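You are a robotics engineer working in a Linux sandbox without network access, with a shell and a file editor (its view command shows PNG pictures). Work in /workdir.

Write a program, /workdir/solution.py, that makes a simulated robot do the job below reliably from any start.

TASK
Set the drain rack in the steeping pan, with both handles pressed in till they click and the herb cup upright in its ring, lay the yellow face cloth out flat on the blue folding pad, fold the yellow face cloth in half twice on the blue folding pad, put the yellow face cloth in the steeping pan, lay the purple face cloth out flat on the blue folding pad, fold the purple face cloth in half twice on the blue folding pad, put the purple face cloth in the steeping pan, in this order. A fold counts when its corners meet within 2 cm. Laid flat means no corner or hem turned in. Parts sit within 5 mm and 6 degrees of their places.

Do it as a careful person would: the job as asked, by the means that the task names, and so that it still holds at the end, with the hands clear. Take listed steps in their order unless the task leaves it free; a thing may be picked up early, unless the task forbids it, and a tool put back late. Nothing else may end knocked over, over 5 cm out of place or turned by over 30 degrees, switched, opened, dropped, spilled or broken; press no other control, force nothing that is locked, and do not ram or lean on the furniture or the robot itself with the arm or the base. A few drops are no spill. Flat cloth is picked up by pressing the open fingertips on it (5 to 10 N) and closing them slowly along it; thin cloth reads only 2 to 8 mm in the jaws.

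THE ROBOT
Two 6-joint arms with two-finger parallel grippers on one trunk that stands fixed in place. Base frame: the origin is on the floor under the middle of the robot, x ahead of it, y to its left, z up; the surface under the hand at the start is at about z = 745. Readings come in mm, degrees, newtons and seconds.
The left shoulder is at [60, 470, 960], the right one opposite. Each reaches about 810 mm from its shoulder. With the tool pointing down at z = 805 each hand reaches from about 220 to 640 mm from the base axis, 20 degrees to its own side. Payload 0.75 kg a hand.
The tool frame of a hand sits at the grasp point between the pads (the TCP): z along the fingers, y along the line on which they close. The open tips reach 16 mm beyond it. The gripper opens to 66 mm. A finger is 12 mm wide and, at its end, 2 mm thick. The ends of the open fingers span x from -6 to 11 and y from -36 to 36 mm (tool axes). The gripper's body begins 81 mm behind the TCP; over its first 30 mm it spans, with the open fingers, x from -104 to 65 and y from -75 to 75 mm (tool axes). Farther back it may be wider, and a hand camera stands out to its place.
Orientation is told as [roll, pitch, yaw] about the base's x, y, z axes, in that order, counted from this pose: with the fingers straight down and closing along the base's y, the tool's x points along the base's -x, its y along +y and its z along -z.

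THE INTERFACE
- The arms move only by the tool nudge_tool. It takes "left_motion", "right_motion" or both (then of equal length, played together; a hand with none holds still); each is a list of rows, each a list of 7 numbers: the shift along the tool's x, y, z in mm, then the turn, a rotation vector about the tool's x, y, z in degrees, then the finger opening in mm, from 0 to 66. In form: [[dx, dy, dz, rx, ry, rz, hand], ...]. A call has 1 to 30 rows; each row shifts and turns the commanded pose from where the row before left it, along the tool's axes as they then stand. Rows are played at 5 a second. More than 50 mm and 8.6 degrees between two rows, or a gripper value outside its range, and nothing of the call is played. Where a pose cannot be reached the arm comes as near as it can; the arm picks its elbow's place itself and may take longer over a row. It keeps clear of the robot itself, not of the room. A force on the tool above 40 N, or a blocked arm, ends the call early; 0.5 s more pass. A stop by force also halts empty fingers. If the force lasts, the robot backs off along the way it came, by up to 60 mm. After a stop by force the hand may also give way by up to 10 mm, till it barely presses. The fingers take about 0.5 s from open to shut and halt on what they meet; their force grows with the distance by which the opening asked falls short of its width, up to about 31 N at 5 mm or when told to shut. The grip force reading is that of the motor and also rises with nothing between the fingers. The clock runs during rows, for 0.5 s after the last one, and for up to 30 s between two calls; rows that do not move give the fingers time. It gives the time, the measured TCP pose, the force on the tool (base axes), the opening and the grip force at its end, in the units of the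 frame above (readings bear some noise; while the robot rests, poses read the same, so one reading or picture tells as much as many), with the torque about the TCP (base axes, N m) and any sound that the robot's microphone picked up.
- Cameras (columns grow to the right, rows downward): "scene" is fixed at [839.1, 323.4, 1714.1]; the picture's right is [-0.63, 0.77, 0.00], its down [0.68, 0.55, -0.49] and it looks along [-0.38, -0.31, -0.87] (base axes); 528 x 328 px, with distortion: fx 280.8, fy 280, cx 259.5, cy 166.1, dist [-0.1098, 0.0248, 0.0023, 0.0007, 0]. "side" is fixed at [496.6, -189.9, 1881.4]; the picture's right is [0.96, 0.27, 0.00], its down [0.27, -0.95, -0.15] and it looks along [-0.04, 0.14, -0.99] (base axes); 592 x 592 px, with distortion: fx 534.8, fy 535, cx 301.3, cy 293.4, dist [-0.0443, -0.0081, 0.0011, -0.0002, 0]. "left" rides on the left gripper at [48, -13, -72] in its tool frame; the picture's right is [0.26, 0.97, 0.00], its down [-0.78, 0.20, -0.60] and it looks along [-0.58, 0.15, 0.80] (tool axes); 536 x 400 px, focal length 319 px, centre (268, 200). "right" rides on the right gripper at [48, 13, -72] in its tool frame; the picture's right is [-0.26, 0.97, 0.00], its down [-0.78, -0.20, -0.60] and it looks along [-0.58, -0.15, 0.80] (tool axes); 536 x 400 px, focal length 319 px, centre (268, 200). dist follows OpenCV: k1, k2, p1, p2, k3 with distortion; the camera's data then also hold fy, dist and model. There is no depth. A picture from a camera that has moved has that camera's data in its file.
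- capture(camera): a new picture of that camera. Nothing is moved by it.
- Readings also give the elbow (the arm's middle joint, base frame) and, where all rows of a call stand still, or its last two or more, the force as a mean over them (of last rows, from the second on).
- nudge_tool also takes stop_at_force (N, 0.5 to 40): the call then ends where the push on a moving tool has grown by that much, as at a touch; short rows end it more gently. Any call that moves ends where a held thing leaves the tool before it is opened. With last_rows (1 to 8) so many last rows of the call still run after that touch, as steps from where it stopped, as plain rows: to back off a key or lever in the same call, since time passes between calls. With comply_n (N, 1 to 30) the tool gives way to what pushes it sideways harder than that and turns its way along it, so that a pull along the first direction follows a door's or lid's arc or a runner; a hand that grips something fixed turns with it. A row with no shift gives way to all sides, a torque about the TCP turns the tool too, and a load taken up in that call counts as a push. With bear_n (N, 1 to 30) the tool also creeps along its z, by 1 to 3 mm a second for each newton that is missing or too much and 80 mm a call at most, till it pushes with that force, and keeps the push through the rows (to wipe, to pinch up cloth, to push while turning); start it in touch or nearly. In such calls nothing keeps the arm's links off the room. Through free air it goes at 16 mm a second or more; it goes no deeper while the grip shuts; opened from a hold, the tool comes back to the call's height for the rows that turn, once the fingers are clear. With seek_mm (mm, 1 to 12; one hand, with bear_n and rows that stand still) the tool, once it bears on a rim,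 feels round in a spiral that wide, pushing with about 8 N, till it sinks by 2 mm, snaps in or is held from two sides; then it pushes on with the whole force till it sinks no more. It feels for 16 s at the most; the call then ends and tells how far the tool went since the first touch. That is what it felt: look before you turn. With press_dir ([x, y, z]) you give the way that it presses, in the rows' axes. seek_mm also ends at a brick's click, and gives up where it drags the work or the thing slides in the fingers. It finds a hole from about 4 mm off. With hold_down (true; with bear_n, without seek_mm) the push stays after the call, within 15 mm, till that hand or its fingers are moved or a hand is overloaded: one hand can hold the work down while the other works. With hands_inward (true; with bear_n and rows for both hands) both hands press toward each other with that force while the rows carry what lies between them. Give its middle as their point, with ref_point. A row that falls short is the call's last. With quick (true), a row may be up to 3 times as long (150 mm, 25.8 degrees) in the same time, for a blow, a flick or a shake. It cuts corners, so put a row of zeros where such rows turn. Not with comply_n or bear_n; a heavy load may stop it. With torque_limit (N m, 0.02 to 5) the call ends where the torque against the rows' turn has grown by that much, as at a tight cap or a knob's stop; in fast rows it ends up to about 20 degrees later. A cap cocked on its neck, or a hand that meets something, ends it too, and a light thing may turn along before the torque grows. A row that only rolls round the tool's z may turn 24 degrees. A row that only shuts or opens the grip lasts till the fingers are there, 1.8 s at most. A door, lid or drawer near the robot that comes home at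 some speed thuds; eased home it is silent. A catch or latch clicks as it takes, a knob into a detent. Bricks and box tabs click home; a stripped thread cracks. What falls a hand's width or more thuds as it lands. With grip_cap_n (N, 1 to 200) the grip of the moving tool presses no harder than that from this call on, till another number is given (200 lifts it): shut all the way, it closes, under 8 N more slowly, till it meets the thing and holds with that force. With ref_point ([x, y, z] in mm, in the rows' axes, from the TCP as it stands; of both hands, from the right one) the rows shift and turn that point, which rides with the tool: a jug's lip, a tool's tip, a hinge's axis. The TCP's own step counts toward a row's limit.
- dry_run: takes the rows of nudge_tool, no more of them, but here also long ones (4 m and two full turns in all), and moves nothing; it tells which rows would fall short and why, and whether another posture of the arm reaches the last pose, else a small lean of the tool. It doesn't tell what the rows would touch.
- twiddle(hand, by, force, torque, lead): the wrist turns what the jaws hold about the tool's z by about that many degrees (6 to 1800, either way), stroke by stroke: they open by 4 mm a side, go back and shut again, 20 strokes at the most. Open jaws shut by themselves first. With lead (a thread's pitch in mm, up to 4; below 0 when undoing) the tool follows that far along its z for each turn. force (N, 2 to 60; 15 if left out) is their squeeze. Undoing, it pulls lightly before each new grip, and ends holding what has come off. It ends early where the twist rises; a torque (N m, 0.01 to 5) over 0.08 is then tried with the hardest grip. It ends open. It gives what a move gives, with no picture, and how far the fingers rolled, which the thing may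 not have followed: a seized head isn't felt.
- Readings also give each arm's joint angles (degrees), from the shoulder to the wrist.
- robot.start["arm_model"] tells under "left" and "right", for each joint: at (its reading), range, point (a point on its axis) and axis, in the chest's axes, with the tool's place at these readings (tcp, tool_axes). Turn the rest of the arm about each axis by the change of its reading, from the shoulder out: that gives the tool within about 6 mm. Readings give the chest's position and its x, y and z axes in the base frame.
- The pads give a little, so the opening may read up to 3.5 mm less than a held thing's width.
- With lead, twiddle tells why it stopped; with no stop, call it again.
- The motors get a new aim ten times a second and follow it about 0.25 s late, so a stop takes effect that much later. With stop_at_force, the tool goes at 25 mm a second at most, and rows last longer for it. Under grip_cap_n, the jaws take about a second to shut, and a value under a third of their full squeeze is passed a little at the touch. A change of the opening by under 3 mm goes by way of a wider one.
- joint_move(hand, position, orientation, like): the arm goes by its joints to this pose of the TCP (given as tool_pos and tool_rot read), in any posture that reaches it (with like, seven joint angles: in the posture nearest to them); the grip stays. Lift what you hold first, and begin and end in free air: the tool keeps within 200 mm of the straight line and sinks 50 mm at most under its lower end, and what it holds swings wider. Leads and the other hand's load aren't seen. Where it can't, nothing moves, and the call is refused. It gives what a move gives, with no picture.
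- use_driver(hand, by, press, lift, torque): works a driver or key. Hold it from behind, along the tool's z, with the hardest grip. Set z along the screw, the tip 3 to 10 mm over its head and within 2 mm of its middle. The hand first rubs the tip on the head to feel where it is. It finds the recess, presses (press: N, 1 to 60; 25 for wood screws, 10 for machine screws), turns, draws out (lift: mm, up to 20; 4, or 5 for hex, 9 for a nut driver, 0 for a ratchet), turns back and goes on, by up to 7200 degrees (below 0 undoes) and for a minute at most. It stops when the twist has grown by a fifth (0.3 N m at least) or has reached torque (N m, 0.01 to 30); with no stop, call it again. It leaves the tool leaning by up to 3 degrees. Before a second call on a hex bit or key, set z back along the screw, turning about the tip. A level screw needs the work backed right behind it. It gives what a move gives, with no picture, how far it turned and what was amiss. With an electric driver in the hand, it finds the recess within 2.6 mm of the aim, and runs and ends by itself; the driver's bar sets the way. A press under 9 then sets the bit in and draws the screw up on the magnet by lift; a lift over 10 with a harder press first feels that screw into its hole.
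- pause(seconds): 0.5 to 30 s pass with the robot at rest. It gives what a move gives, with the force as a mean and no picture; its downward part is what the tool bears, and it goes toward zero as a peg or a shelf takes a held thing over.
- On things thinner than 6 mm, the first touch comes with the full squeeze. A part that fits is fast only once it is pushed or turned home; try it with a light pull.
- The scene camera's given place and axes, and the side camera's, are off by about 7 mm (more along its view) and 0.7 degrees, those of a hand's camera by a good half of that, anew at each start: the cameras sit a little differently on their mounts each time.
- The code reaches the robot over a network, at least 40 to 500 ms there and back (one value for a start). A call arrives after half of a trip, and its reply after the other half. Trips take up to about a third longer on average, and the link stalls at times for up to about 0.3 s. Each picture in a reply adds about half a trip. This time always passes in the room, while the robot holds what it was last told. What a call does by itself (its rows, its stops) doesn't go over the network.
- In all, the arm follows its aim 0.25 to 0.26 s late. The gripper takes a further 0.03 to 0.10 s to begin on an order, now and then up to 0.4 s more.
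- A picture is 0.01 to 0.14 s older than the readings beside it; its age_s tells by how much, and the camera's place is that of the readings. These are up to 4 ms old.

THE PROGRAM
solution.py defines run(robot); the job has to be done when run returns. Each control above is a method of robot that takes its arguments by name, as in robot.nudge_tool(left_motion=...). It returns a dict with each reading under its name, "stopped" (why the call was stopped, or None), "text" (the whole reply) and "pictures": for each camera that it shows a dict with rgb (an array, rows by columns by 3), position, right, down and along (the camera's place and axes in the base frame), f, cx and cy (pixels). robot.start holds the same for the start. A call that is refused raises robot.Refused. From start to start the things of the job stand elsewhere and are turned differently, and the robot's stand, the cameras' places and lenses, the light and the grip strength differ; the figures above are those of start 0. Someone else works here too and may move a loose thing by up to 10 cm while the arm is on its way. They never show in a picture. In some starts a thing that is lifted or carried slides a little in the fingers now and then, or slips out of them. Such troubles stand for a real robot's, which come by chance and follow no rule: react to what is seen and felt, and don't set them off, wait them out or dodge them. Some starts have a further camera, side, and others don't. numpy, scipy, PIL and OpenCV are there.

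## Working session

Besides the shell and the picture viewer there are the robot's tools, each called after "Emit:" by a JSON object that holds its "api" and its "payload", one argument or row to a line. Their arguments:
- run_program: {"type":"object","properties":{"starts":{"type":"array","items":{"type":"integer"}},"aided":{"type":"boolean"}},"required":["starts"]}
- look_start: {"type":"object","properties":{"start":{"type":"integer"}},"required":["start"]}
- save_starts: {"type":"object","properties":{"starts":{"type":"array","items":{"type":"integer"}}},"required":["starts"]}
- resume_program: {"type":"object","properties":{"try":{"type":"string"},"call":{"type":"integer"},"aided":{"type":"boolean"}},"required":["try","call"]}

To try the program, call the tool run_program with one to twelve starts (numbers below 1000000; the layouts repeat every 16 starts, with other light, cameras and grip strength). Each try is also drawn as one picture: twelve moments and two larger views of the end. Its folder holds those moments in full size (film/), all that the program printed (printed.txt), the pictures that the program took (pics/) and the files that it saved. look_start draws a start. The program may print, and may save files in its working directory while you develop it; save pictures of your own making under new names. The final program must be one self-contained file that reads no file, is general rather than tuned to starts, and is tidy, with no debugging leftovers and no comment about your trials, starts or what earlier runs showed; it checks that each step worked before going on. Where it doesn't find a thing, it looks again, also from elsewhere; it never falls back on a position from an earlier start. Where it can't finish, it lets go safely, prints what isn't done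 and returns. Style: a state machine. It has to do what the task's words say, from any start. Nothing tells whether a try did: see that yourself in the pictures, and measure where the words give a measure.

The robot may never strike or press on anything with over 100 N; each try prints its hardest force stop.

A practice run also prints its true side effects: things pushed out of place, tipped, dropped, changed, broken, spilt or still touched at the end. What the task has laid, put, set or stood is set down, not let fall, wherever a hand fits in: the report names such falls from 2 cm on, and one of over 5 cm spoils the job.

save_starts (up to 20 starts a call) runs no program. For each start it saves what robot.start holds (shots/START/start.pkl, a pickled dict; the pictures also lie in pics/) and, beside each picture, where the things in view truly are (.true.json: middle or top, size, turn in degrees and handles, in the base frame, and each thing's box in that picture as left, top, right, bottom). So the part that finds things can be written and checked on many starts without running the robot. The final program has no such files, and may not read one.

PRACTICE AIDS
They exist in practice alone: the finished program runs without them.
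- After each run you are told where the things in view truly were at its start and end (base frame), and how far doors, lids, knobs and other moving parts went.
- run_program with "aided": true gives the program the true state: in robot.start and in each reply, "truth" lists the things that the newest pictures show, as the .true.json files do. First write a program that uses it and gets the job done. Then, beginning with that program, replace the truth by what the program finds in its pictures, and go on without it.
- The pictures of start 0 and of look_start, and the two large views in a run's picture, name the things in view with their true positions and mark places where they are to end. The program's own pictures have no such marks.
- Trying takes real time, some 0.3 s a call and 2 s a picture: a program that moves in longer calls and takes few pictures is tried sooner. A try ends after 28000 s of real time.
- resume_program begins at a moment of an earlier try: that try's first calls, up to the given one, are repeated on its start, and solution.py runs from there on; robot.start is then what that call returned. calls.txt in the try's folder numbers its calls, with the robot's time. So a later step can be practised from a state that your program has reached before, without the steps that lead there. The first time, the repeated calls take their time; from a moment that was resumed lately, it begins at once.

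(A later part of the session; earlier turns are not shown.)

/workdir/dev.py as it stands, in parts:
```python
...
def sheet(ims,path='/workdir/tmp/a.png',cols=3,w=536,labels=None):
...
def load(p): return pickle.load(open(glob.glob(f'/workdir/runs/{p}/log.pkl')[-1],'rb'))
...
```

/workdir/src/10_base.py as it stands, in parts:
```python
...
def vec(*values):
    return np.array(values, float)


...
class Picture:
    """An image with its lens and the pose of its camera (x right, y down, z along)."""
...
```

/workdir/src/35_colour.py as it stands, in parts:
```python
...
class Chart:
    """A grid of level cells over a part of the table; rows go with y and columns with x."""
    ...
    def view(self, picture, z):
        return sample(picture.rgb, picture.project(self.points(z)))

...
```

```bash
cd /workdir && cat src/30_rack_vision.py src/35_colour.py src/40_calib.py exp/hook.py ex.sh dev.py dv.py; ls exp runs tmp | head -120
```

```text
# ---------------------------------------------------------------- seeing the rack

RACK_HALF = vec(105.0, 145.0)
PLATE_Z = 10.0
HOLE_COUNT = (14, 13)
HOLE_PITCH = vec(13.54, 13.83)
SOCKETS = (vec(0.0, -120.0, 32.0), vec(0.0, 120.0, 32.0))
RING = vec(66.0, -116.0, 22.0)


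def sample(image, pixels):
    """Interpolated image values at pixel positions; NaN outside the image."""
    pixels = np.asarray(pixels, np.float32)
    flat = pixels.reshape(-1, 2)
    count = len(flat)
    flat = np.resize(flat, (-(-count // 1024) * 1024, 2)).reshape(-1, 1024, 2)
    values = cv2.remap(image.astype(np.float32), flat, None, cv2.INTER_LINEAR, borderValue=(np.nan,) * 4)
    return values.reshape((-1,) + image.shape[2:])[:count].reshape(pixels.shape[:-1] + image.shape[2:])


def dark_dots(picture):
    """Centres of the small dark spots on bright ground, and that ground's brightness."""
    grey = picture.rgb[..., :2].mean(2).astype(np.float32)
    ground = cv2.morphologyEx(cv2.GaussianBlur(grey, (0, 0), 0.8), cv2.MORPH_CLOSE,
                              cv2.getStructuringElement(cv2.MORPH_ELLIPSE, (25, 25)))
    depth = 1 - grey / np.maximum(ground, 1)
    count, labels, stats, _ = cv2.connectedComponentsWithStats(((depth > 0.3) & (ground > 70)).astype(np.uint8))
    keep = [i for i in range(1, count)
            if 4 <= stats[i, 4] <= 500 and stats[i, 4] > 0.42 * stats[i, 2] * stats[i, 3]]
    if not keep:
        return np.zeros((0, 2)), grey
    centres = ndimage.center_of_mass(np.clip(depth - 0.25, 0, 0.25), labels, keep)
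    return np.array(centres)[:, ::-1], grey


def grow_lattice(flat):
    """Whole-number grid places for those points of a plane that lie on the rack's hole grid."""
    pitch = HOLE_PITCH.mean()
    gaps = np.linalg.norm(flat[:, None] - flat[None], axis=2)
    near = (gaps > 0.6 * pitch) & (gaps < 1.3 * pitch)
    best = (np.zeros(0, int), np.zeros((0, 2)))
    for seed in np.argsort(-(gaps < 2.4 * pitch).sum(1) * (near.sum(1) >= 4))[:40:5]:
        if seed in best[0]:
            continue
        steps = flat[np.argsort(gaps[seed])[1:7]] - flat[seed]
        across = [s for s in steps[1:] if abs(unit(s) @ unit(steps[0])) < 0.5]
        if not across:
            continue
        a, b = steps[0], across[0]
        b = b if a[0] * b[1] - a[1] * b[0] > 0 else -b
        places = (flat - flat[seed]) @ np.linalg.inv(np.array([a, b]))
        for span in (1.5, 2.5, 4.5, 7.5, 14, 14):
            whole = np.round(places)
            fits = (np.abs(places - whole).max(1) < (0.25 if span < 3 else 0.12)) & (np.abs(whole).max(1) < span)
            mapping = cv2.findHomography(flat[fits], whole[fits])[0] if fits.sum() >= 6 else None
            if mapping is None:
                break
            places = cv2.perspectiveTransform(flat[None], mapping)[0]
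        else:
            fits &= (np.abs(whole[:, None] - whole[None, fits]).max(2) == 1).sum(1) >= 3
            if fits.sum() > len(best[0]):
                best = (np.flatnonzero(fits), whole[fits])
    return best


def hole_points(places):
    xy = (places - (np.array(HOLE_COUNT) - 1) / 2) * HOLE_PITCH
    return np.column_stack([xy, np.full(len(xy), PLATE_Z)])


def circle(centre, radius, count=24):
    angles = np.linspace(0, 2 * np.pi, count, endpoint=False)
    return centre + radius * np.column_stack([np.cos(angles), np.sin(angles), np.zeros(count)])


def rectangle(half, z=0.0, step=10.0, corner=0.0):
    """Points along a rectangle's sides, and their outward normals."""
    points, normals = [], []
    for axis in (0, 1):
        along = np.arange(0.5 * step, half[1 - axis] - corner, step)
        for side in (-1, 1):
            for t in np.concatenate([-along[::-1], along]):
                points.append(vec(side * half[0], t, z) if axis == 0 else vec(t, side * half[1], z))
                normals.append(side * np.eye(3)[axis])
    return np.array(points), np.array(normals)


def locate_rack(picture, plate_height, hidden, expected=None):
    """The rack's pose in the picture's frame, from its holes; None if too few are seen."""
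    dots, grey = dark_dots(picture)
    if len(dots) < 25:
        return None
    flat = picture.at_height(dots, plate_height)[:, :2]
    chosen, places = grow_lattice(flat)
    if len(chosen) < 25:
        return None
    dots = dots[chosen]
    grey = np.where(hidden, np.nan, cv2.GaussianBlur(grey, (0, 0), 0.7))
    rim, outward = rectangle(RACK_HALF, PLATE_Z, corner=12)
    ring_of_places = np.array([(i, j) for i in range(-1, HOLE_COUNT[0] + 1) for j in range(-1, HOLE_COUNT[1] + 1)])
    is_hole = ((ring_of_places >= 0) & (ring_of_places < HOLE_COUNT)).all(1)
    cells = hole_points(ring_of_places)
    ranked = []
    for quarter in range(4):
        turned = places @ np.linalg.matrix_power(np.array([[0, 1], [-1, 0]]), quarter)
        turned = turned - turned.min(0)
        slack = (np.array(HOLE_COUNT) - 1 - turned.max(0)).astype(int)
        if (slack < 0).any():
            continue
        _, r, t = cv2.solvePnP(hole_points(turned), dots, picture.K, picture.dist, flags=cv2.SOLVEPNP_SQPNP)
        r, t = cv2.solvePnPRefineLM(hole_points(turned), dots, picture.K, picture.dist, r, t)
        base = picture.pose @ Pose(t.ravel(), cv2.Rodrigues(r)[0])
        white = np.nanmedian(sample(grey, picture.project(base.apply(hole_points(turned + 0.5)))))
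        for i in range(slack[0] + 1):
            for j in range(slack[1] + 1):
                pose = base @ Pose(-np.append(vec(i, j) * HOLE_PITCH, 0), np.eye(3))

                def shade(points):
                    return sample(grey, picture.project(pose.apply(points))) / white

                holed = np.clip(shade(cells + vec(4.5, 4.5, 0)) - shade(cells), 0, 0.4) - 0.2
                inner, outer = shade(rim - 3 * outward), shade(rim + 4 * outward)
                score = np.nansum(np.where(is_hole, holed, -holed - 0.2)) * 2
                score += np.nansum(np.clip(inner - outer, -0.3, 0.3)) + np.nansum(np.minimum(inner - 0.6, 0))
                score += np.nansum(np.abs(np.diff(shade(circle(RING, 21, 40)) - shade(circle(RING, 16, 40)), 0)))
                if expected is not None:
                    score -= 5 * abs(wrap(bearing(pose.R[:, 0]) - bearing(expected.R[:, 0]))) / 90
                ranked.append((score, len(ranked), pose, turned + (i, j)))
    if not ranked:
        return None
    _, _, pose, places = max(ranked)
    return pose, places, dots


# ---------------------------------------------------------------- colours and top views

TABLE_Z, PAD_Z = 745.0, 749.0
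PAD_HALF = vec(185.0, 190.0)


def tints(rgb):
    """Red over green and blue over green as logarithms, and the brightness."""
    rgb = np.asarray(rgb, np.float32) + 3
    return np.log(rgb[..., 0] / rgb[..., 1]), np.log(rgb[..., 2] / rgb[..., 1]), rgb.max(-1) - 3


def likeness(rgb, colour):
    """How surely each pixel has the colour: above zero for yes."""
    red, blue, bright = tints(rgb)
    if colour == "yellow":
        margin = np.minimum((-blue - 0.98) / 0.5, (red + 0.08) / 0.2)
    elif colour == "purple":
        margin = np.minimum((blue - 0.25) / 0.25, (red - 0.12) / 0.25)
    elif colour == "blue":
        margin = np.minimum((blue - red - 0.12) / 0.25, np.minimum(-red - 0.1, blue + 0.12) / 0.12)
    else:
        margin = np.minimum((-red - 0.14) / 0.2, (-blue - 0.4) / 0.2)
    return np.clip(np.minimum(margin, (bright - 14) / 10), -1, 1)


class Chart:
    """A grid of level cells over a part of the table; rows go with y and columns with x."""

    def __init__(self, centre, half, step):
        self.step = step
        self.origin = np.asarray(centre[:2], float) - half
        size = (2 * np.ones(2) * half / step).astype(int) + 1
        self.xy = self.origin + step * np.dstack(np.meshgrid(np.arange(size[0]), np.arange(size[1])))

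    def points(self, z):
        return np.dstack([self.xy, np.full(self.xy.shape[:2], z)])

    def view(self, picture, z):
        return sample(picture.rgb, picture.project(self.points(z)))

    def cell(self, points):
        return (np.asarray(points)[..., :2] - self.origin) / self.step

    def place(self, cells):
        return self.origin + self.step * np.asarray(cells, float)


WORKTOP = Chart(vec(545, 0), vec(325, 700), 4.0)


def largest(mask):
    count, labels, stats, _ = cv2.connectedComponentsWithStats(mask.astype(np.uint8))
    return labels == 1 + np.argmax(stats[1:, 4]) if count > 1 else np.zeros(mask.shape, bool)


def disc(radius):
    return cv2.getStructuringElement(cv2.MORPH_ELLIPSE, (2 * int(radius) + 1,) * 2)


def opened(mask, radius):
    return cv2.morphologyEx(mask.astype(np.uint8), cv2.MORPH_OPEN, disc(radius)) > 0


def rough_pad(picture):
    """The middle of the blue patch on the worktop, or None."""
    blue = opened(likeness(np.nan_to_num(WORKTOP.view(picture, PAD_Z)), "blue") > 0.2, 2)
    blue &= WORKTOP.xy[..., 0] > 265
    patch = largest(cv2.dilate(blue.astype(np.uint8), disc(12))) & blue
    if patch.sum() * WORKTOP.step ** 2 < 15000:
        return None
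    xy = WORKTOP.xy[patch]
    return np.append(np.percentile(xy, [1, 99], axis=0).mean(0), PAD_Z)


# ---------------------------------------------------------------- calibration

CALIBRATION_VIEWS = ((230, 0, 0, -65), (390, 45, 60, 0), (390, 15, 60, 60), (390, 45, -35, 60), (300, 42, -65, 30))


def see_rack(picture, height, expected=None):
    found = locate_rack(picture, height + PLATE_Z, picture.rgb.max(2) < 45, expected)
    return None if found is None else found[0]


def fingertip_pixels(hand, pictures):
    """Where the two open fingertips end in a hand's pictures, or None without a bright ground behind them."""
    bright = np.max([picture.rgb[..., :2].mean(2) for picture in pictures], 0).astype(np.float32)
    tips = []
    for side in (-1, 1):
        u, v = pictures[0].project(FINGER_TIP * (1, side, 1), hand.mount).round().astype(int)
        crop = cv2.resize(bright[v - 45:v + 45, u - 45:u + 45], None, fx=4, fy=4)
        low, high = np.percentile(crop, [10, 75])
        if high < 1.6 * low:
            return None
        rows, columns = np.nonzero(largest(crop < low + 0.3 * (high - low)))
        lead = -0.45 * side * columns - 0.9 * rows
        foremost = lead > lead.max() - 1.5
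        tips.append((vec(columns[foremost].mean(), rows[foremost].mean()) + 0.5) / 4 + (u - 45.5, v - 45.5))
    return np.array(tips)


def fit_arms(hands, sights, tips, moved_at=None):
    """Both arms' errors and the rack's pose that best explain the sights; also each sight's misfit.

    A sight is (hand, picture, rack as seen from the camera). The rack may have been moved before sight moved_at.
    """
    size = len(ERROR_SPREAD)
    firsts = [sights[0]] + ([sights[moved_at]] if moved_at else [])
    guesses = [picture.pose @ seen for _, picture, seen in firsts]
    guesses = [Pose(vec(*guess.p[:2], PAD_Z), turn(UP * bearing(guess.R[:, 0]))) for guess in guesses]
    both_tips = FINGER_TIP * np.array([[1, -1, 1], [1, 1, 1]])

    def unpack(x):
        changes = x[2 * size:].reshape(-1, 6)
        racks = [guess @ Pose(change[:3], turn(change[3:])) for guess, change in zip(guesses, changes)]
        return dict(zip(hands, x[:2 * size].reshape(2, size))), racks, changes

    def misfits(x):
        errors, racks, changes = unpack(x)
        mounts = {hand: true_mount(hand.mount, errors[hand]) for hand in hands}
        parts = []
        for index, (hand, picture, seen) in enumerate(sights):
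            rack = racks[1 if moved_at and index >= moved_at else 0]
            found = true_tool(hand.shoulder, picture.reading, errors[hand]) @ mounts[hand] @ seen
            parts += [(found.p - rack.p) / 0.4, rotvec(found.R @ rack.R.T) / 0.1]
        for hand, pixels in tips.items():
            parts.append((sights[0][1].project(both_tips, mounts[hand]) - pixels).ravel() / 1.5)
        parts += [errors[hand] / ERROR_SPREAD for hand in hands]
        parts.append((changes / vec(200, 200, 0.7, 0.3, 0.3, 30)).ravel())
        return np.concatenate(parts)

    start = np.concatenate([hand.errors for hand in hands] + [np.zeros(6 * len(guesses))])
    fit = least_squares(misfits, start, method="lm", max_nfev=5 * (len(start) + 1), ftol=1e-3)
    errors, racks, _ = unpack(fit.x)
    return 2 * fit.cost, errors, racks[-1], np.linalg.norm(fit.fun[:6 * len(sights)].reshape(-1, 6), axis=1)


def calibrate(hands, sights):
    """Set the arms' errors from the sights and give the rack's pose; None if the sights don't agree."""
    tips = {hand: fingertip_pixels(hand, [picture for who, picture, _ in sights if who is hand]) for hand in hands}
    tips = {hand: pixels for hand, pixels in tips.items() if pixels is not None}
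    best = fit_arms(hands, sights, tips)
    if best[0] > 250:
        others = [fit_arms(hands, sights, tips, index) for index in range(1, len(sights))]
        others += [fit_arms(hands, sights[:index] + sights[index + 1:], tips) for index in range(len(sights))]
        best = min(others, key=lambda fit: fit[0])
    if best[0] > 600:
        return None
    for hand in hands:
        hand.errors = best[1][hand]
    return best[2]


def parked(hand):
    """A pose high at the hand's own side, clear of the pad and of the cameras' views."""
    point = vec(300, hand.sign * 330, 1060)
    return Pose(point, hand.aim(point, 15))


def gather_sights(body, hand, target):
    """Look at the rack from several sides."""
    sights = []
    for distance, lean, toward, twist in ((380, 10, 0, 0),) + CALIBRATION_VIEWS:
        body.go(hand, hand.viewpoint(target, distance, lean, -hand.sign * toward, -hand.sign * twist), speed=200, spin=36)
        picture = body.look(hand)
        rack = see_rack(picture, PAD_Z)
        if rack is not None:
            target = np.append(rack.p[:2], PAD_Z + PLATE_Z)
            sights.append((hand, picture, picture.pose.inverse() @ rack))
    return sights, target

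import pickle, time, json, os, sys
_LOG=open('dev.log','w',buffering=1)
def say(*a):
    print(*[np.round(x,1).tolist() if isinstance(x,(np.ndarray,float,np.floating)) else x for x in a],file=_LOG)
class Spy:
    def __init__(self,robot):
        self._r=robot; self.start=robot.start; self.Refused=robot.Refused; self.n=0; self.last=robot.start; self.t0=time.time()
    def __getattr__(self,name):
        def f(**kw):
            r=getattr(self._r,name)(**kw); self.n+=1
            if 'clock' in r: self.last=r
            self.truth=r.get('truth',getattr(self,'truth',None))
            extra=[l for l in r['text'].split('\n') if not l.startswith(('left_','right_','chest','clock','right joints','left joints','taken'))]
            if extra or r.get('stopped'): say('   #',self.n,name,r.get('clock'),r.get('stopped'),extra)
            return r
        return f
_look=Body.look; _np=[0]
def _look2(self,source,tag=''):
    p=_look(self,source); _np[0]+=1; p.n=self.robot.n
    os.makedirs('P',exist_ok=True)
    d=dict(rgb=cv2.imencode('.png',p.rgb)[1],p=p.pose.p,R=p.pose.R,K=p.K,dist=p.dist,cam=source if isinstance(source,str) else source.side,tag=tag or getattr(self,'tag',''),truth=self.robot.truth,
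           hands={h.side:dict(p=h.pose.p,R=h.pose.R,rp=h.reading.p,rR=h.reading.R,opening=h.opening,errors=h.errors,mp=h.mount.p,mR=h.mount.R) for h in self.hands},clock=self.robot.last['clock'],real=time.time()-self.robot.t0)
    pickle.dump(d,open('P/%04d.pkl'%self.robot.n,'wb'))
    return p
Body.look=_look2
def things(b,name): return [t for t in (b.robot.truth or b.robot.start['truth']) if t['name']==name]
def show(b,h,tag=''):
    say(f'[{b.robot.n}] t={b.robot.last["clock"]} real={time.time()-b.robot.t0:.0f}',tag,h.side,'pos',h.pose.p,'err',h.pose.p-h.goal.p,'F',h.force,'open',h.opening,'ff',b.robot.last[h.side+'_finger_force'])
def full_calib(b):
    for h in b.hands: b.reset(h,parked(h)); show(b,h,'reset')
    target=rough_pad(b.look('scene')); say('pad',target); S=[]
    for h in (b.right,b.left):
        s,target=gather_sights(b,h,target); S+=s; say(h.side,len(s)); b.go(h,parked(h),speed=200,spin=36)
    t=time.time(); rack=calibrate(b.hands,S); say('calib',time.time()-t,rack.p,rotvec(rack.R))
    tips={hand: fingertip_pixels(hand, [picture for who, picture, _ in S if who is hand]) for hand in b.hands}
    f=fit_arms(b.hands,S,tips); say(f[0],f[3])
    for h in b.hands: say(h.errors)
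    return rack
def cloth(b,k):
    return sorted(things(b,'face cloth'),key=lambda t:t['centre'][0])[k]
def tip_pose(point,R): return Pose(point-R@TIP_MIDDLE,R)
#!/bin/bash
cat src/[1-8]*.py exp/hook.py "$@" > solution.py; python3 -m py_compile solution.py; date
import pickle,cv2,numpy as np,glob,json,sys
exec(open('/workdir/src/10_base.py').read())
def sheet(ims,path='/workdir/tmp/a.png',cols=3,w=536,labels=None):
    out=[]
    h=max(int(round(i.shape[0]*w/i.shape[1])) for i in ims)
    h=min(h,w)
    for k,im in enumerate(ims):
        if im.ndim==2: im=cv2.cvtColor(im.astype(np.uint8),cv2.COLOR_GRAY2RGB)
        s=min(w/im.shape[1],h/im.shape[0])
        im=cv2.resize(im,None,fx=s,fy=s,interpolation=cv2.INTER_AREA if s<1 else cv2.INTER_CUBIC)
        c=np.zeros((h,w,3),np.uint8); c[:min(h,im.shape[0]),:min(w,im.shape[1])]=im[:h,:w,::-1]
        cv2.putText(c,str(labels[k] if labels is not None else k),(4,16),0,0.5,(0,0,255),2 if w>400 else 1); out.append(c)
    while len(out)%cols: out.append(np.zeros_like(out[0]))
    cv2.imwrite(path,np.vstack([np.hstack(out[i:i+cols]) for i in range(0,len(out),cols)]))
def load(p): return pickle.load(open(glob.glob(f'/workdir/runs/{p}/log.pkl')[-1],'rb'))
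def tool(r,h): return Pose(r[h+'_tool_pos'],Rotation.from_euler('xyz',r[h+'_tool_rot'],degrees=True).as_matrix()@FINGERS_DOWN)
np.set_printoptions(precision=2,suppress=True,linewidth=180)
import os
def rundir(s,k=-1): return sorted(glob.glob(f'/workdir/runs/*_start{s}'))[k] if isinstance(s,int) else glob.glob(f'/workdir/runs/{s}')[-1]
def pics(d,lo=0,hi=99999,cam=None,tag=None):
    out=[]
    for f in sorted(glob.glob(rundir(d)+'/P/*.pkl')):
        n=int(f[-8:-4])
        if not lo<=n<=hi: continue
        e=pickle.load(open(f,'rb'))
        if cam and e['cam'] not in cam or tag and tag not in e['tag']: continue
        p=Picture.__new__(Picture); p.rgb=cv2.imdecode(e['rgb'],1); p.pose=Pose(e['p'],e['R']); p.K=e['K']; p.dist=e['dist']; p.n=n; p.e=e; p.cam=e['cam']; p.tag=e['tag']
        out.append(p)
    return out
def showp(P,cols=3,w=400): sheet([p.rgb for p in P],cols=cols,w=w,labels=[f'{p.n} {p.cam} {p.tag}' for p in P])
from dev import *
for f in sorted(glob.glob('/workdir/src/[2-9]*.py')): exec(open(f).read())
exp:
e1.py
e2.py
e3.py
hook.py
rig.py

runs:
003_start0
004_start0
004_start10
004_start15
004_start5
005_start1
005_start2
005_start3
006_start0
006_start1

tmp:
a.png
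glob.pkl
mounts.pkl
rackfits.pkl
rk.py
scene0.png
scene1.png
side0.png
side1.png
t1.py
t10.py
t11.py
t12.py
t13.py
t2.py
t3.py
t4.py
t5.py
t6.py
t7.py
t8.py
t9.py
```

```bash
cd /workdir && cat exp/e3.py exp/e2.py; cat shots/0/pics/000_scene.true.json | head -c 5000; ls shots/0 shots/0/pics; cat tmp/t11.py | head -40
```

```text
def run(robot):
    b=Body(Spy(robot)); rack=full_calib(b); L,R=b.left,b.right
    b.look('side'); c=cloth(b,0); say(c)
    p=vec(*c['centre']); p[2]=748
    A=L.aim(p,0,0,0)
    b.go(L,tip_pose(p+UP*100,A)); b.look(L); show(b,L,'above')
    for z in (30,15,5,0):
        b.go(L,tip_pose(p+UP*z,A),free=False,ease=False,speed=60); show(b,L,f'z{z}')
    b.look(L)
    b.grip([L],0,1.6); show(b,L,'closed'); b.look(L)
    b.go(L,tip_pose(p+UP*150,A)); show(b,L,'up'); b.look('scene'); b.look(L)
    q=vec(450,130,1200)
    b.go(L,tip_pose(vec(p[0],p[1],1050),A),tip_pose(q,L.aim(q,45))); show(b,L,'high'); b.look('scene'); b.look('side'); say(b.robot.truth)
    r=vec(380,-180,1000)
    b.go(R,Pose(r,R.aim(r,55,20,0))); show(b,R); b.look(R); b.look(L)
    b.grip([L],0,2); b.look(R); say(b.robot.truth)
def run(robot):
    b=Body(Spy(robot)); rng=np.random.default_rng(2); out=[]
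    for k in range(36):
        if k%6==0:
            T={h:Pose([rng.uniform(380,520),h.sign*rng.uniform(170,300),rng.uniform(870,930)],leaning(rng.uniform(0,30),-h.sign*25,90-h.sign*rng.uniform(0,50))) for h in b.hands}
        elif k%6 in (1,2):
            T={h:T[h].shifted(rng.uniform(-25,25,3)) for h in b.hands}
        elif k%6==5:
            T={h:T[h].shifted(rng.uniform(-3,3,3)) for h in b.hands}
        before={h:h.reading for h in b.hands}
        b.travel({h:[T[h]] for h in b.hands})
        for h in b.hands:
            e=joint_steps(h.shoulder,h.reading,T[h])
            rec=dict(k=k,h=h.side,way=h.way,step=joint_steps(h.shoulder,before[h],T[h]),e=e,pe=T[h].p-h.reading.p,F=h.force,p=T[h].p)
            out.append(rec)
        if k%6==2:
            b.grip(b.hands,66,3)
            for h,rec in zip(b.hands,out[-2:]): rec['late']=joint_steps(h.shoulder,h.reading,T[h])
    pickle.dump(out,open('out.pkl','wb'))
{"time_s": 0.0, "things": [{"name": "drain rack", "centre": [526.0, 46.0, 765.0], "size": [210.0, 290.0, 32.0], "yaw": -60.0, "tilt": 0, "foot_top_z": [749.0, 781.0], "box": [223, 156, 291, 236]}, {"name": "herb cup", "centre": [312.0, -481.0, 774.0], "size": [36.0, 36.0, 58.0], "yaw": 107.0, "tilt": 0, "foot_top_z": [745.0, 803.0], "box": [194, 83, 205, 98]}, {"name": "lifting handle", "centre": [356.0, -207.0, 778.0], "size": [28.0, 28.0, 67.0], "yaw": 152.0, "tilt": 0, "foot_top_z": [745.0, 812.0], "box": [234, 118, 241, 131]}, {"name": "lifting handle", "centre": [312.0, -378.0, 778.0], "size": [28.0, 28.0, 67.0], "yaw": 94.0, "tilt": 0, "foot_top_z": [745.0, 812.0], "box": [211, 93, 218, 106]}, {"name": "face cloth", "centre": [409.0, 358.0, 769.0], "corners": [[363.0, 427.0, 776.0], [392.0, 265.0, 748.0], [474.0, 251.0, 752.0], [429.0, 452.0, 760.0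]], "top_z": 807.0, "own_corners": [[385.0, 430.0, 748.0], [337.0, 342.0, 749.0], [484.0, 290.0, 748.0], [389.0, 449.0, 789.0]], "lies_open": 0.25, "box": [312, 200, 377, 244]}, {"name": "blue folding pad", "top": [495.0, 5.0, 749.0], "size": [380.0, 370.0], "yaw": 90.0}, {"name": "pan", "top": [545.0, -330.0, 749.0], "size": [214.0, 294.0], "yaw": -90.0}, {"name": "face cloth", "centre": [676.0, 386.0, 767.0], "corners": [[610.0, 372.0, 750.0], [745.0, 313.0, 766.0], [753.0, 466.0, 748.0], [627.0, 508.0, 751.0]], "top_z": 806.0, "own_corners": [[699.0, 387.0, 748.0], [670.0, 303.0, 784.0], [753.0, 466.0, 748.0], [652.0, 498.0, 748.0]], "lies_open": 0.33, "box": [278, 268, 353, 329]}, {"name": "steeping pan", "centre": [545.0, -330.0, 770.0], "size": [220.0, 300.0, 50.0], "yaw": -90.0, "tilt": 0, "foot_top_z": [745.0, 795.0], "box": [136, 102, 228, 183]}]}shots/0:
pics
start.pkl

shots/0/pics:
000_left.json
000_left.png
000_left.true.json
000_right.json
000_right.png
000_right.true.json
000_scene.json
000_scene.png
000_scene.true.json
000_side.json
000_side.png
000_side.true.json
from dev import *
exec(open('/workdir/src/30_rack_vision.py').read())
S={}
def truth(s):
    T={}
    for f in sorted(glob.glob(f'shots/{s}/pics/*.true.json')):
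        for t in json.load(open(f))['things']: T[(t['name'],tuple(t.get('centre',t.get('top'))))]=t
    return list(T.values())
if __name__=='__main__':
  for s in range(32):
    st=pickle.load(open(f'shots/{s}/start.pkl','rb')); T=truth(s)
    g=lambda n:[t for t in T if t['name']==n]
    cl=sorted(g('face cloth'),key=lambda t:t['centre'][0]); pad=np.array(g('blue folding pad')[0]['top']); rk=g('drain rack')[0]
    RP=Pose(rk['centre'],turn([0,0,rk['yaw']]))
    rng=np.random.default_rng(0); U=rng.uniform(-1,1,(400,3))*[1,1,0]
    pp=pad+U*170; pp=pp[(abs(RP.inverse().apply(pp)[:,:2])>[125,165]).any(1)]
    sets=dict(yellow=cl[0]['centre']+U*25,purple=cl[1]['centre']+U*25,pad=pp,rack=RP.apply(U*[30,10,0]+[-55,115,-6]),table=vec(800,0,745)+U*[40,300,0],wood=vec(500,-800,745)+U*60,cup=g('herb cup')[0]['centre']+U*6)
    for cam in ('scene','side'):
        pic=Picture(st['pictures'][cam])
        for k,P in sets.items():
            c=sample(pic.rgb,pic.project(P)); c=c[~np.isnan(c[:,0])]
            if len(c)>20: S.setdefault(k,[]).append(np.median(c,0))
  for k,v in S.items():
    v=np.array(v)+1; hsv=cv2.cvtColor((v/256).astype(np.float32)[None],cv2.COLOR_RGB2HSV)[0]; q=[0,5,50,95,100]
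    print(k,len(v),'H',np.percentile(hsv[:,0],q).round(),'S',np.percentile(hsv[:,1],q),'V',np.percentile(hsv[:,2],q),'R/G',np.percentile(np.log(v[:,0]/v[:,1]),q),'B/G',np.percentile(np.log(v[:,2]/v[:,1]),q))
```

View /workdir/start0/pics/000_side.png

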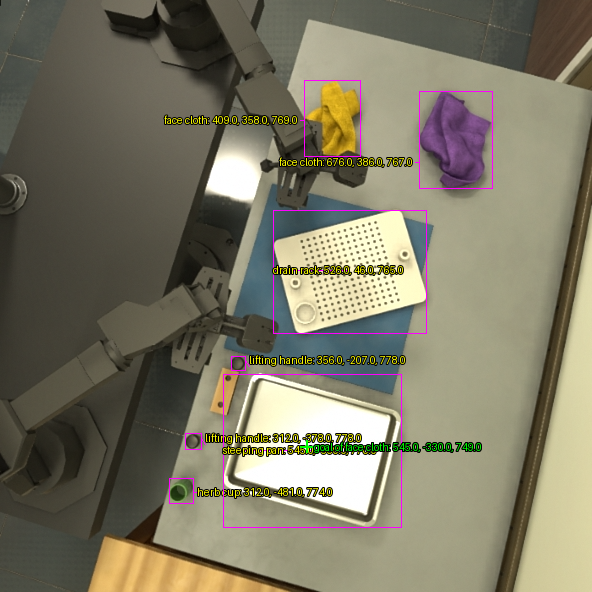

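View /workdir/start0/pics/000_scene.png

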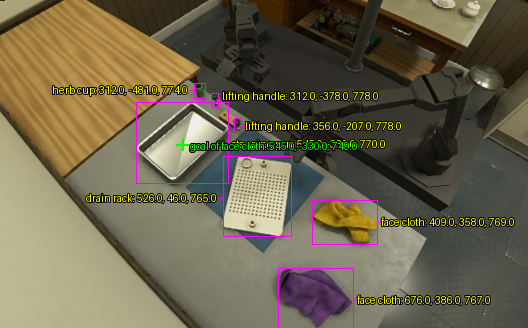

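```bash
cd /workdir && cat > tmp/t14.py <<'E'
from dv import *
ims=[];lab=[]
for s in range(32):
    st=pickle.load(open(f'shots/{s}/start.pkl','rb'))
    for cam in ('right',):
        T=json.load(open(f'shots/{s}/pics/000_{cam}.true.json'))['things']
        for t in T:
            if t['name'] in('lifting handle','herb cup'):
                l,u,r,d=t['box']; 
                if d-u<40 or l<5 or r>530 or u<5 or d>395: continue
                c=np.array([(l+r)/2,(u+d)/2]); h=max(r-l,d-u)*0.7
                ims.append(cv2.getRectSubPix(st['pictures'][cam]['rgb'],(int(2*h),int(2*h)),tuple(c))); lab.append(f"{s} {t['centre'][:2]}")
print(len(ims)); sheet(ims[:20],cols=5,w=220,labels=lab)
st=pickle.load(open(f'shots/0/start.pkl','rb')); print(st['arm_model']['right']['range'])
E
timeout 100 ./py tmp/t14.py
```

```text
Traceback (most recent call last):
  File "/workdir/tmp/t14.py", line 9, in <module>
    l,u,r,d=t['box'];
            ~^^^^^^^
KeyError: 'box'
```

View /workdir/tmp/a.png

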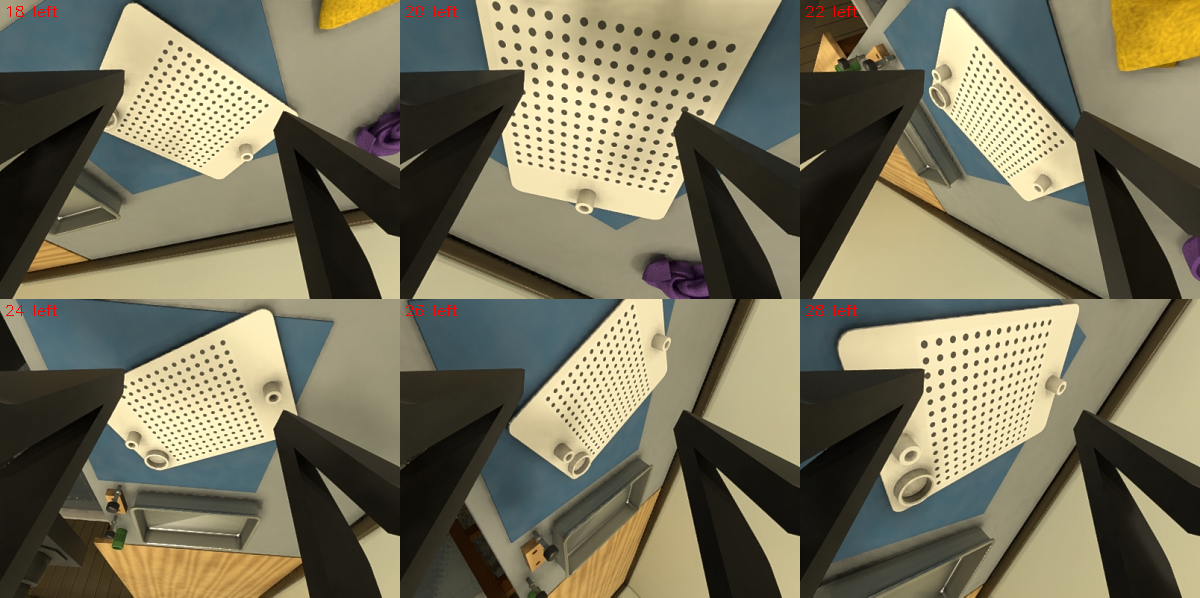

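```bash
cd /workdir && sed -i "s/if t\['name'\] in('lifting handle','herb cup'):/if t['name'] in('lifting handle','herb cup') and 'box' in t:/" tmp/t14.py && timeout 100 ./py tmp/t14.py
```

```text
25
[[-175.0, 175.0], [-104.0, 70.0], [0.0, 0.0], [2.0, 178.0], [-175.0, 175.0], [-105.0, 126.0], [-175.0, 175.0]]
```

View /workdir/tmp/a.png

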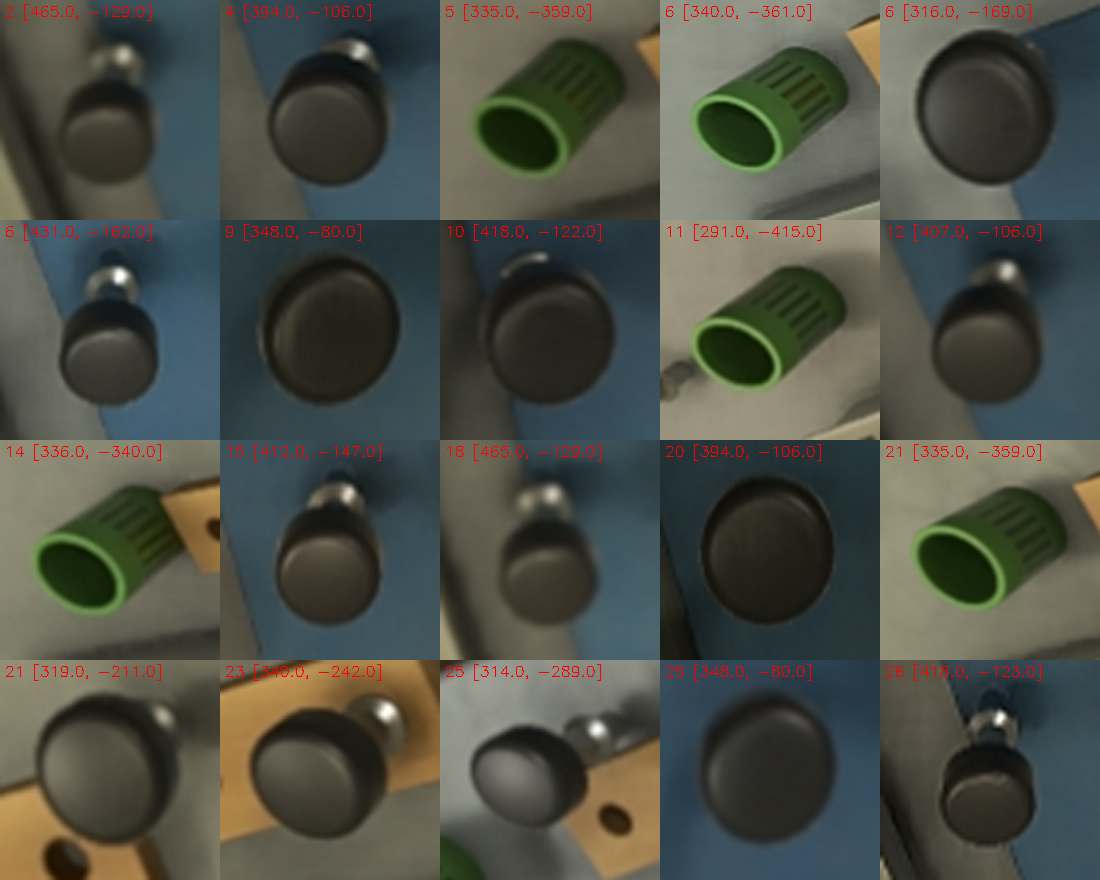

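```bash
cd /workdir && cat > tmp/t15.py <<'E'
from dv import *
def truth(s):
    T={}
    for f in sorted(glob.glob(f'shots/{s}/pics/*.true.json')):
        for t in json.load(open(f))['things']: T[(t['name'],tuple(t.get('centre',t.get('top'))))]=t
    return list(T.values())
if __name__=='__main__':
  ims=[]
  for s in range(16):
    T=truth(s); g=lambda n:[t for t in T if t['name']==n]
    f=lambda t:tuple(int(x) for x in t['centre'])
    print(s,'pan',f(g('steeping pan')[0])[:2],g('steeping pan')[0]['yaw'],'rack',f(g('drain rack')[0])[:2],g('drain rack')[0]['yaw'],'H',[f(t) for t in g('lifting handle')],'cup',f(g('herb cup')[0])[:2], set(t['name'] for t in T)-{'steeping pan','drain rack','lifting handle','herb cup','face cloth','pan','blue folding pad'})
    st=pickle.load(open(f'shots/{s}/start.pkl','rb')); p=Picture(st['pictures']['side'])
    ch=Chart(vec(470,-230),vec(250,380),2.0); ims.append(np.nan_to_num(ch.view(p,790))[::-1].astype(np.uint8))
  ims=[np.hstack(ims[i:i+6]+[np.zeros_like(ims[0])]*(6-len(ims[i:i+6]))) for i in (0,6,12)]
  cv2.imwrite('tmp/a.png',np.vstack(ims)[...,::-1])
E
timeout 100 ./py tmp/t15.py
```

```text
0 pan (545, -330) -90.0 rack (526, 46) -60.0 H [(356, -207, 778), (312, -378, 778)] cup (312, -481) set()
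1 pan (495, -380) -90.0 rack (525, -59) 135.0 H [(352, -553, 778), (313, -21, 782)] cup (299, -431) set()
2 pan (495, -280) -90.0 rack (459, 98) -29.0 H [(333, -128, 782), (465, -129, 782)] cup (327, -447) set()
3 pan (495, -430) -90.0 rack (528, -43) 170.0 H [(338, -245, 782), (365, -59, 782)] cup (307, -530) set()
4 pan (495, -280) -90.0 rack (541, 38) 91.0 H [(325, -45, 782), (394, -106, 782)] cup (281, -345) set()Traceback (most recent call last):
  File "/workdir/tmp/t15.py", line 12, in <module>
    print(s,'pan',f(g('steeping pan')[0])[:2],g('steeping pan')[0]['yaw'],'rack',f(g('drain rack')[0])[:2],g('drain rack')[0]['yaw'],'H',[f(t) for t in g('lifting handle')],'cup',f(g('herb cup')[0])[:2], set(t['name'] for t in T)-{'steeping pan','drain rack','lifting handle','herb cup','face cloth','pan','blue folding pad'})
                    ~~~~~~~~~~~~~~~~~^^^
IndexError: list index out of range
```

View /workdir/tmp/a.png

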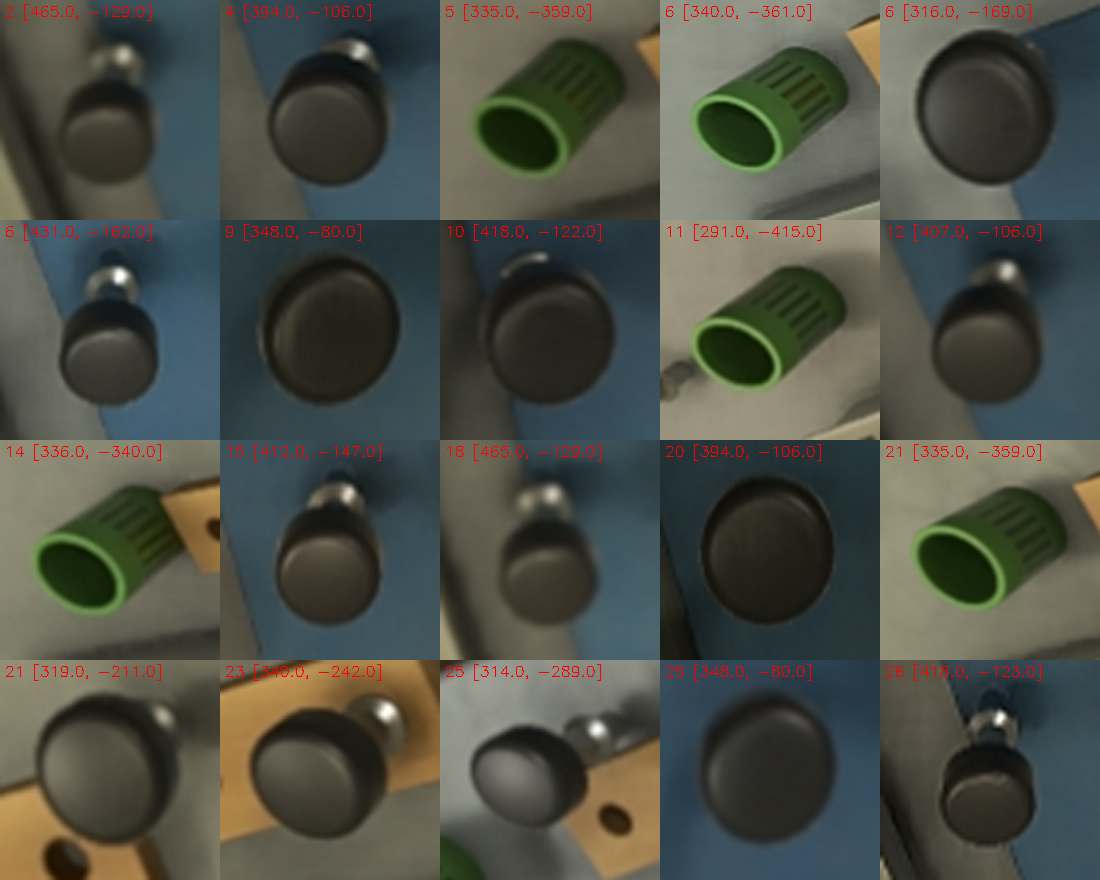

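```bash
cd /workdir && sed -i "s/T=truth(s); g=/T=truth(s); T2=truth(s+16); g=/; s/'pan',f(g('steeping pan')\[0\])\[:2\],g('steeping pan')\[0\]\['yaw'\]/'pan',[t['top'] for t in T+T2 if t['name']=='pan'][:1]/" tmp/t15.py && sed -i "s/, set(t\['name'\].*$/)/" tmp/t15.py && timeout 100 ./py tmp/t15.py
```

```text
0 pan [[545.0, -330.0, 749.0]] rack (526, 46) -60.0 H [(356, -207, 778), (312, -378, 778)] cup (312, -481)
1 pan [[495.0, -380.0, 749.0]] rack (525, -59) 135.0 H [(352, -553, 778), (313, -21, 782)] cup (299, -431)
2 pan [[495.0, -280.0, 749.0]] rack (459, 98) -29.0 H [(333, -128, 782), (465, -129, 782)] cup (327, -447)
3 pan [[495.0, -430.0, 749.0]] rack (528, -43) 170.0 H [(338, -245, 782), (365, -59, 782)] cup (307, -530)
4 pan [[495.0, -280.0, 749.0]] rack (541, 38) 91.0 H [(325, -45, 782), (394, -106, 782)] cup (281, -345)
5 pan [[545.0, -330.0, 749.0]] rack (495, -19) -170.0 H [(438, -505, 778), (319, -211, 778)] cup (335, -359)
6 pan [[545.0, -330.0, 749.0]] rack (514, 58) 53.0 H [(316, -169, 782), (431, -162, 782)] cup (340, -361)
7 pan [[545.0, -330.0, 749.0]] rack (542, 1) -56.0 H [(340, -242, 781), (300, -358, 778)] cup (356, -447)
8 pan [[495.0, -380.0, 749.0]] rack (463, 12) 60.0 H [(401, -191, 782), (306, -200, 782)] cup (293, -409)
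9 pan [[545.0, -330.0, 749.0]] rack (571, 18) 62.0 H [(314, -289, 778), (348, -80, 782)] cup (338, -388)
10 pan [[495.0, -280.0, 749.0]] rack (490, 86) -64.0 H [(418, -122, 782), (276, -317, 778)] cup (290, -399)
11 pan [[495.0, -330.0, 749.0]] rack (531, 6) -77.0 H [(300, -499, 778), (310, -92, 782)] cup (291, -415)
12 pan [[495.0, -280.0, 749.0]] rack (432, 72) 105.0 H [(407, -106, 782), (312, -290, 778)] cup (296, -360)
13 pan [[495.0, -380.0, 749.0]] rack (499, -21) -58.0 H [(291, -430, 778), (296, -230, 782)] cup (297, -490)
14 pan [[545.0, -330.0, 749.0]] rack (467, 56) -46.0 H [(316, -203, 778), (407, -178, 782)] cup (336, -340)
15 pan [[545.0, -330.0, 749.0]] rack (424, 49) 173.0 H [(412, -147, 782), (300, -280, 778)] cup (308, -393)
```

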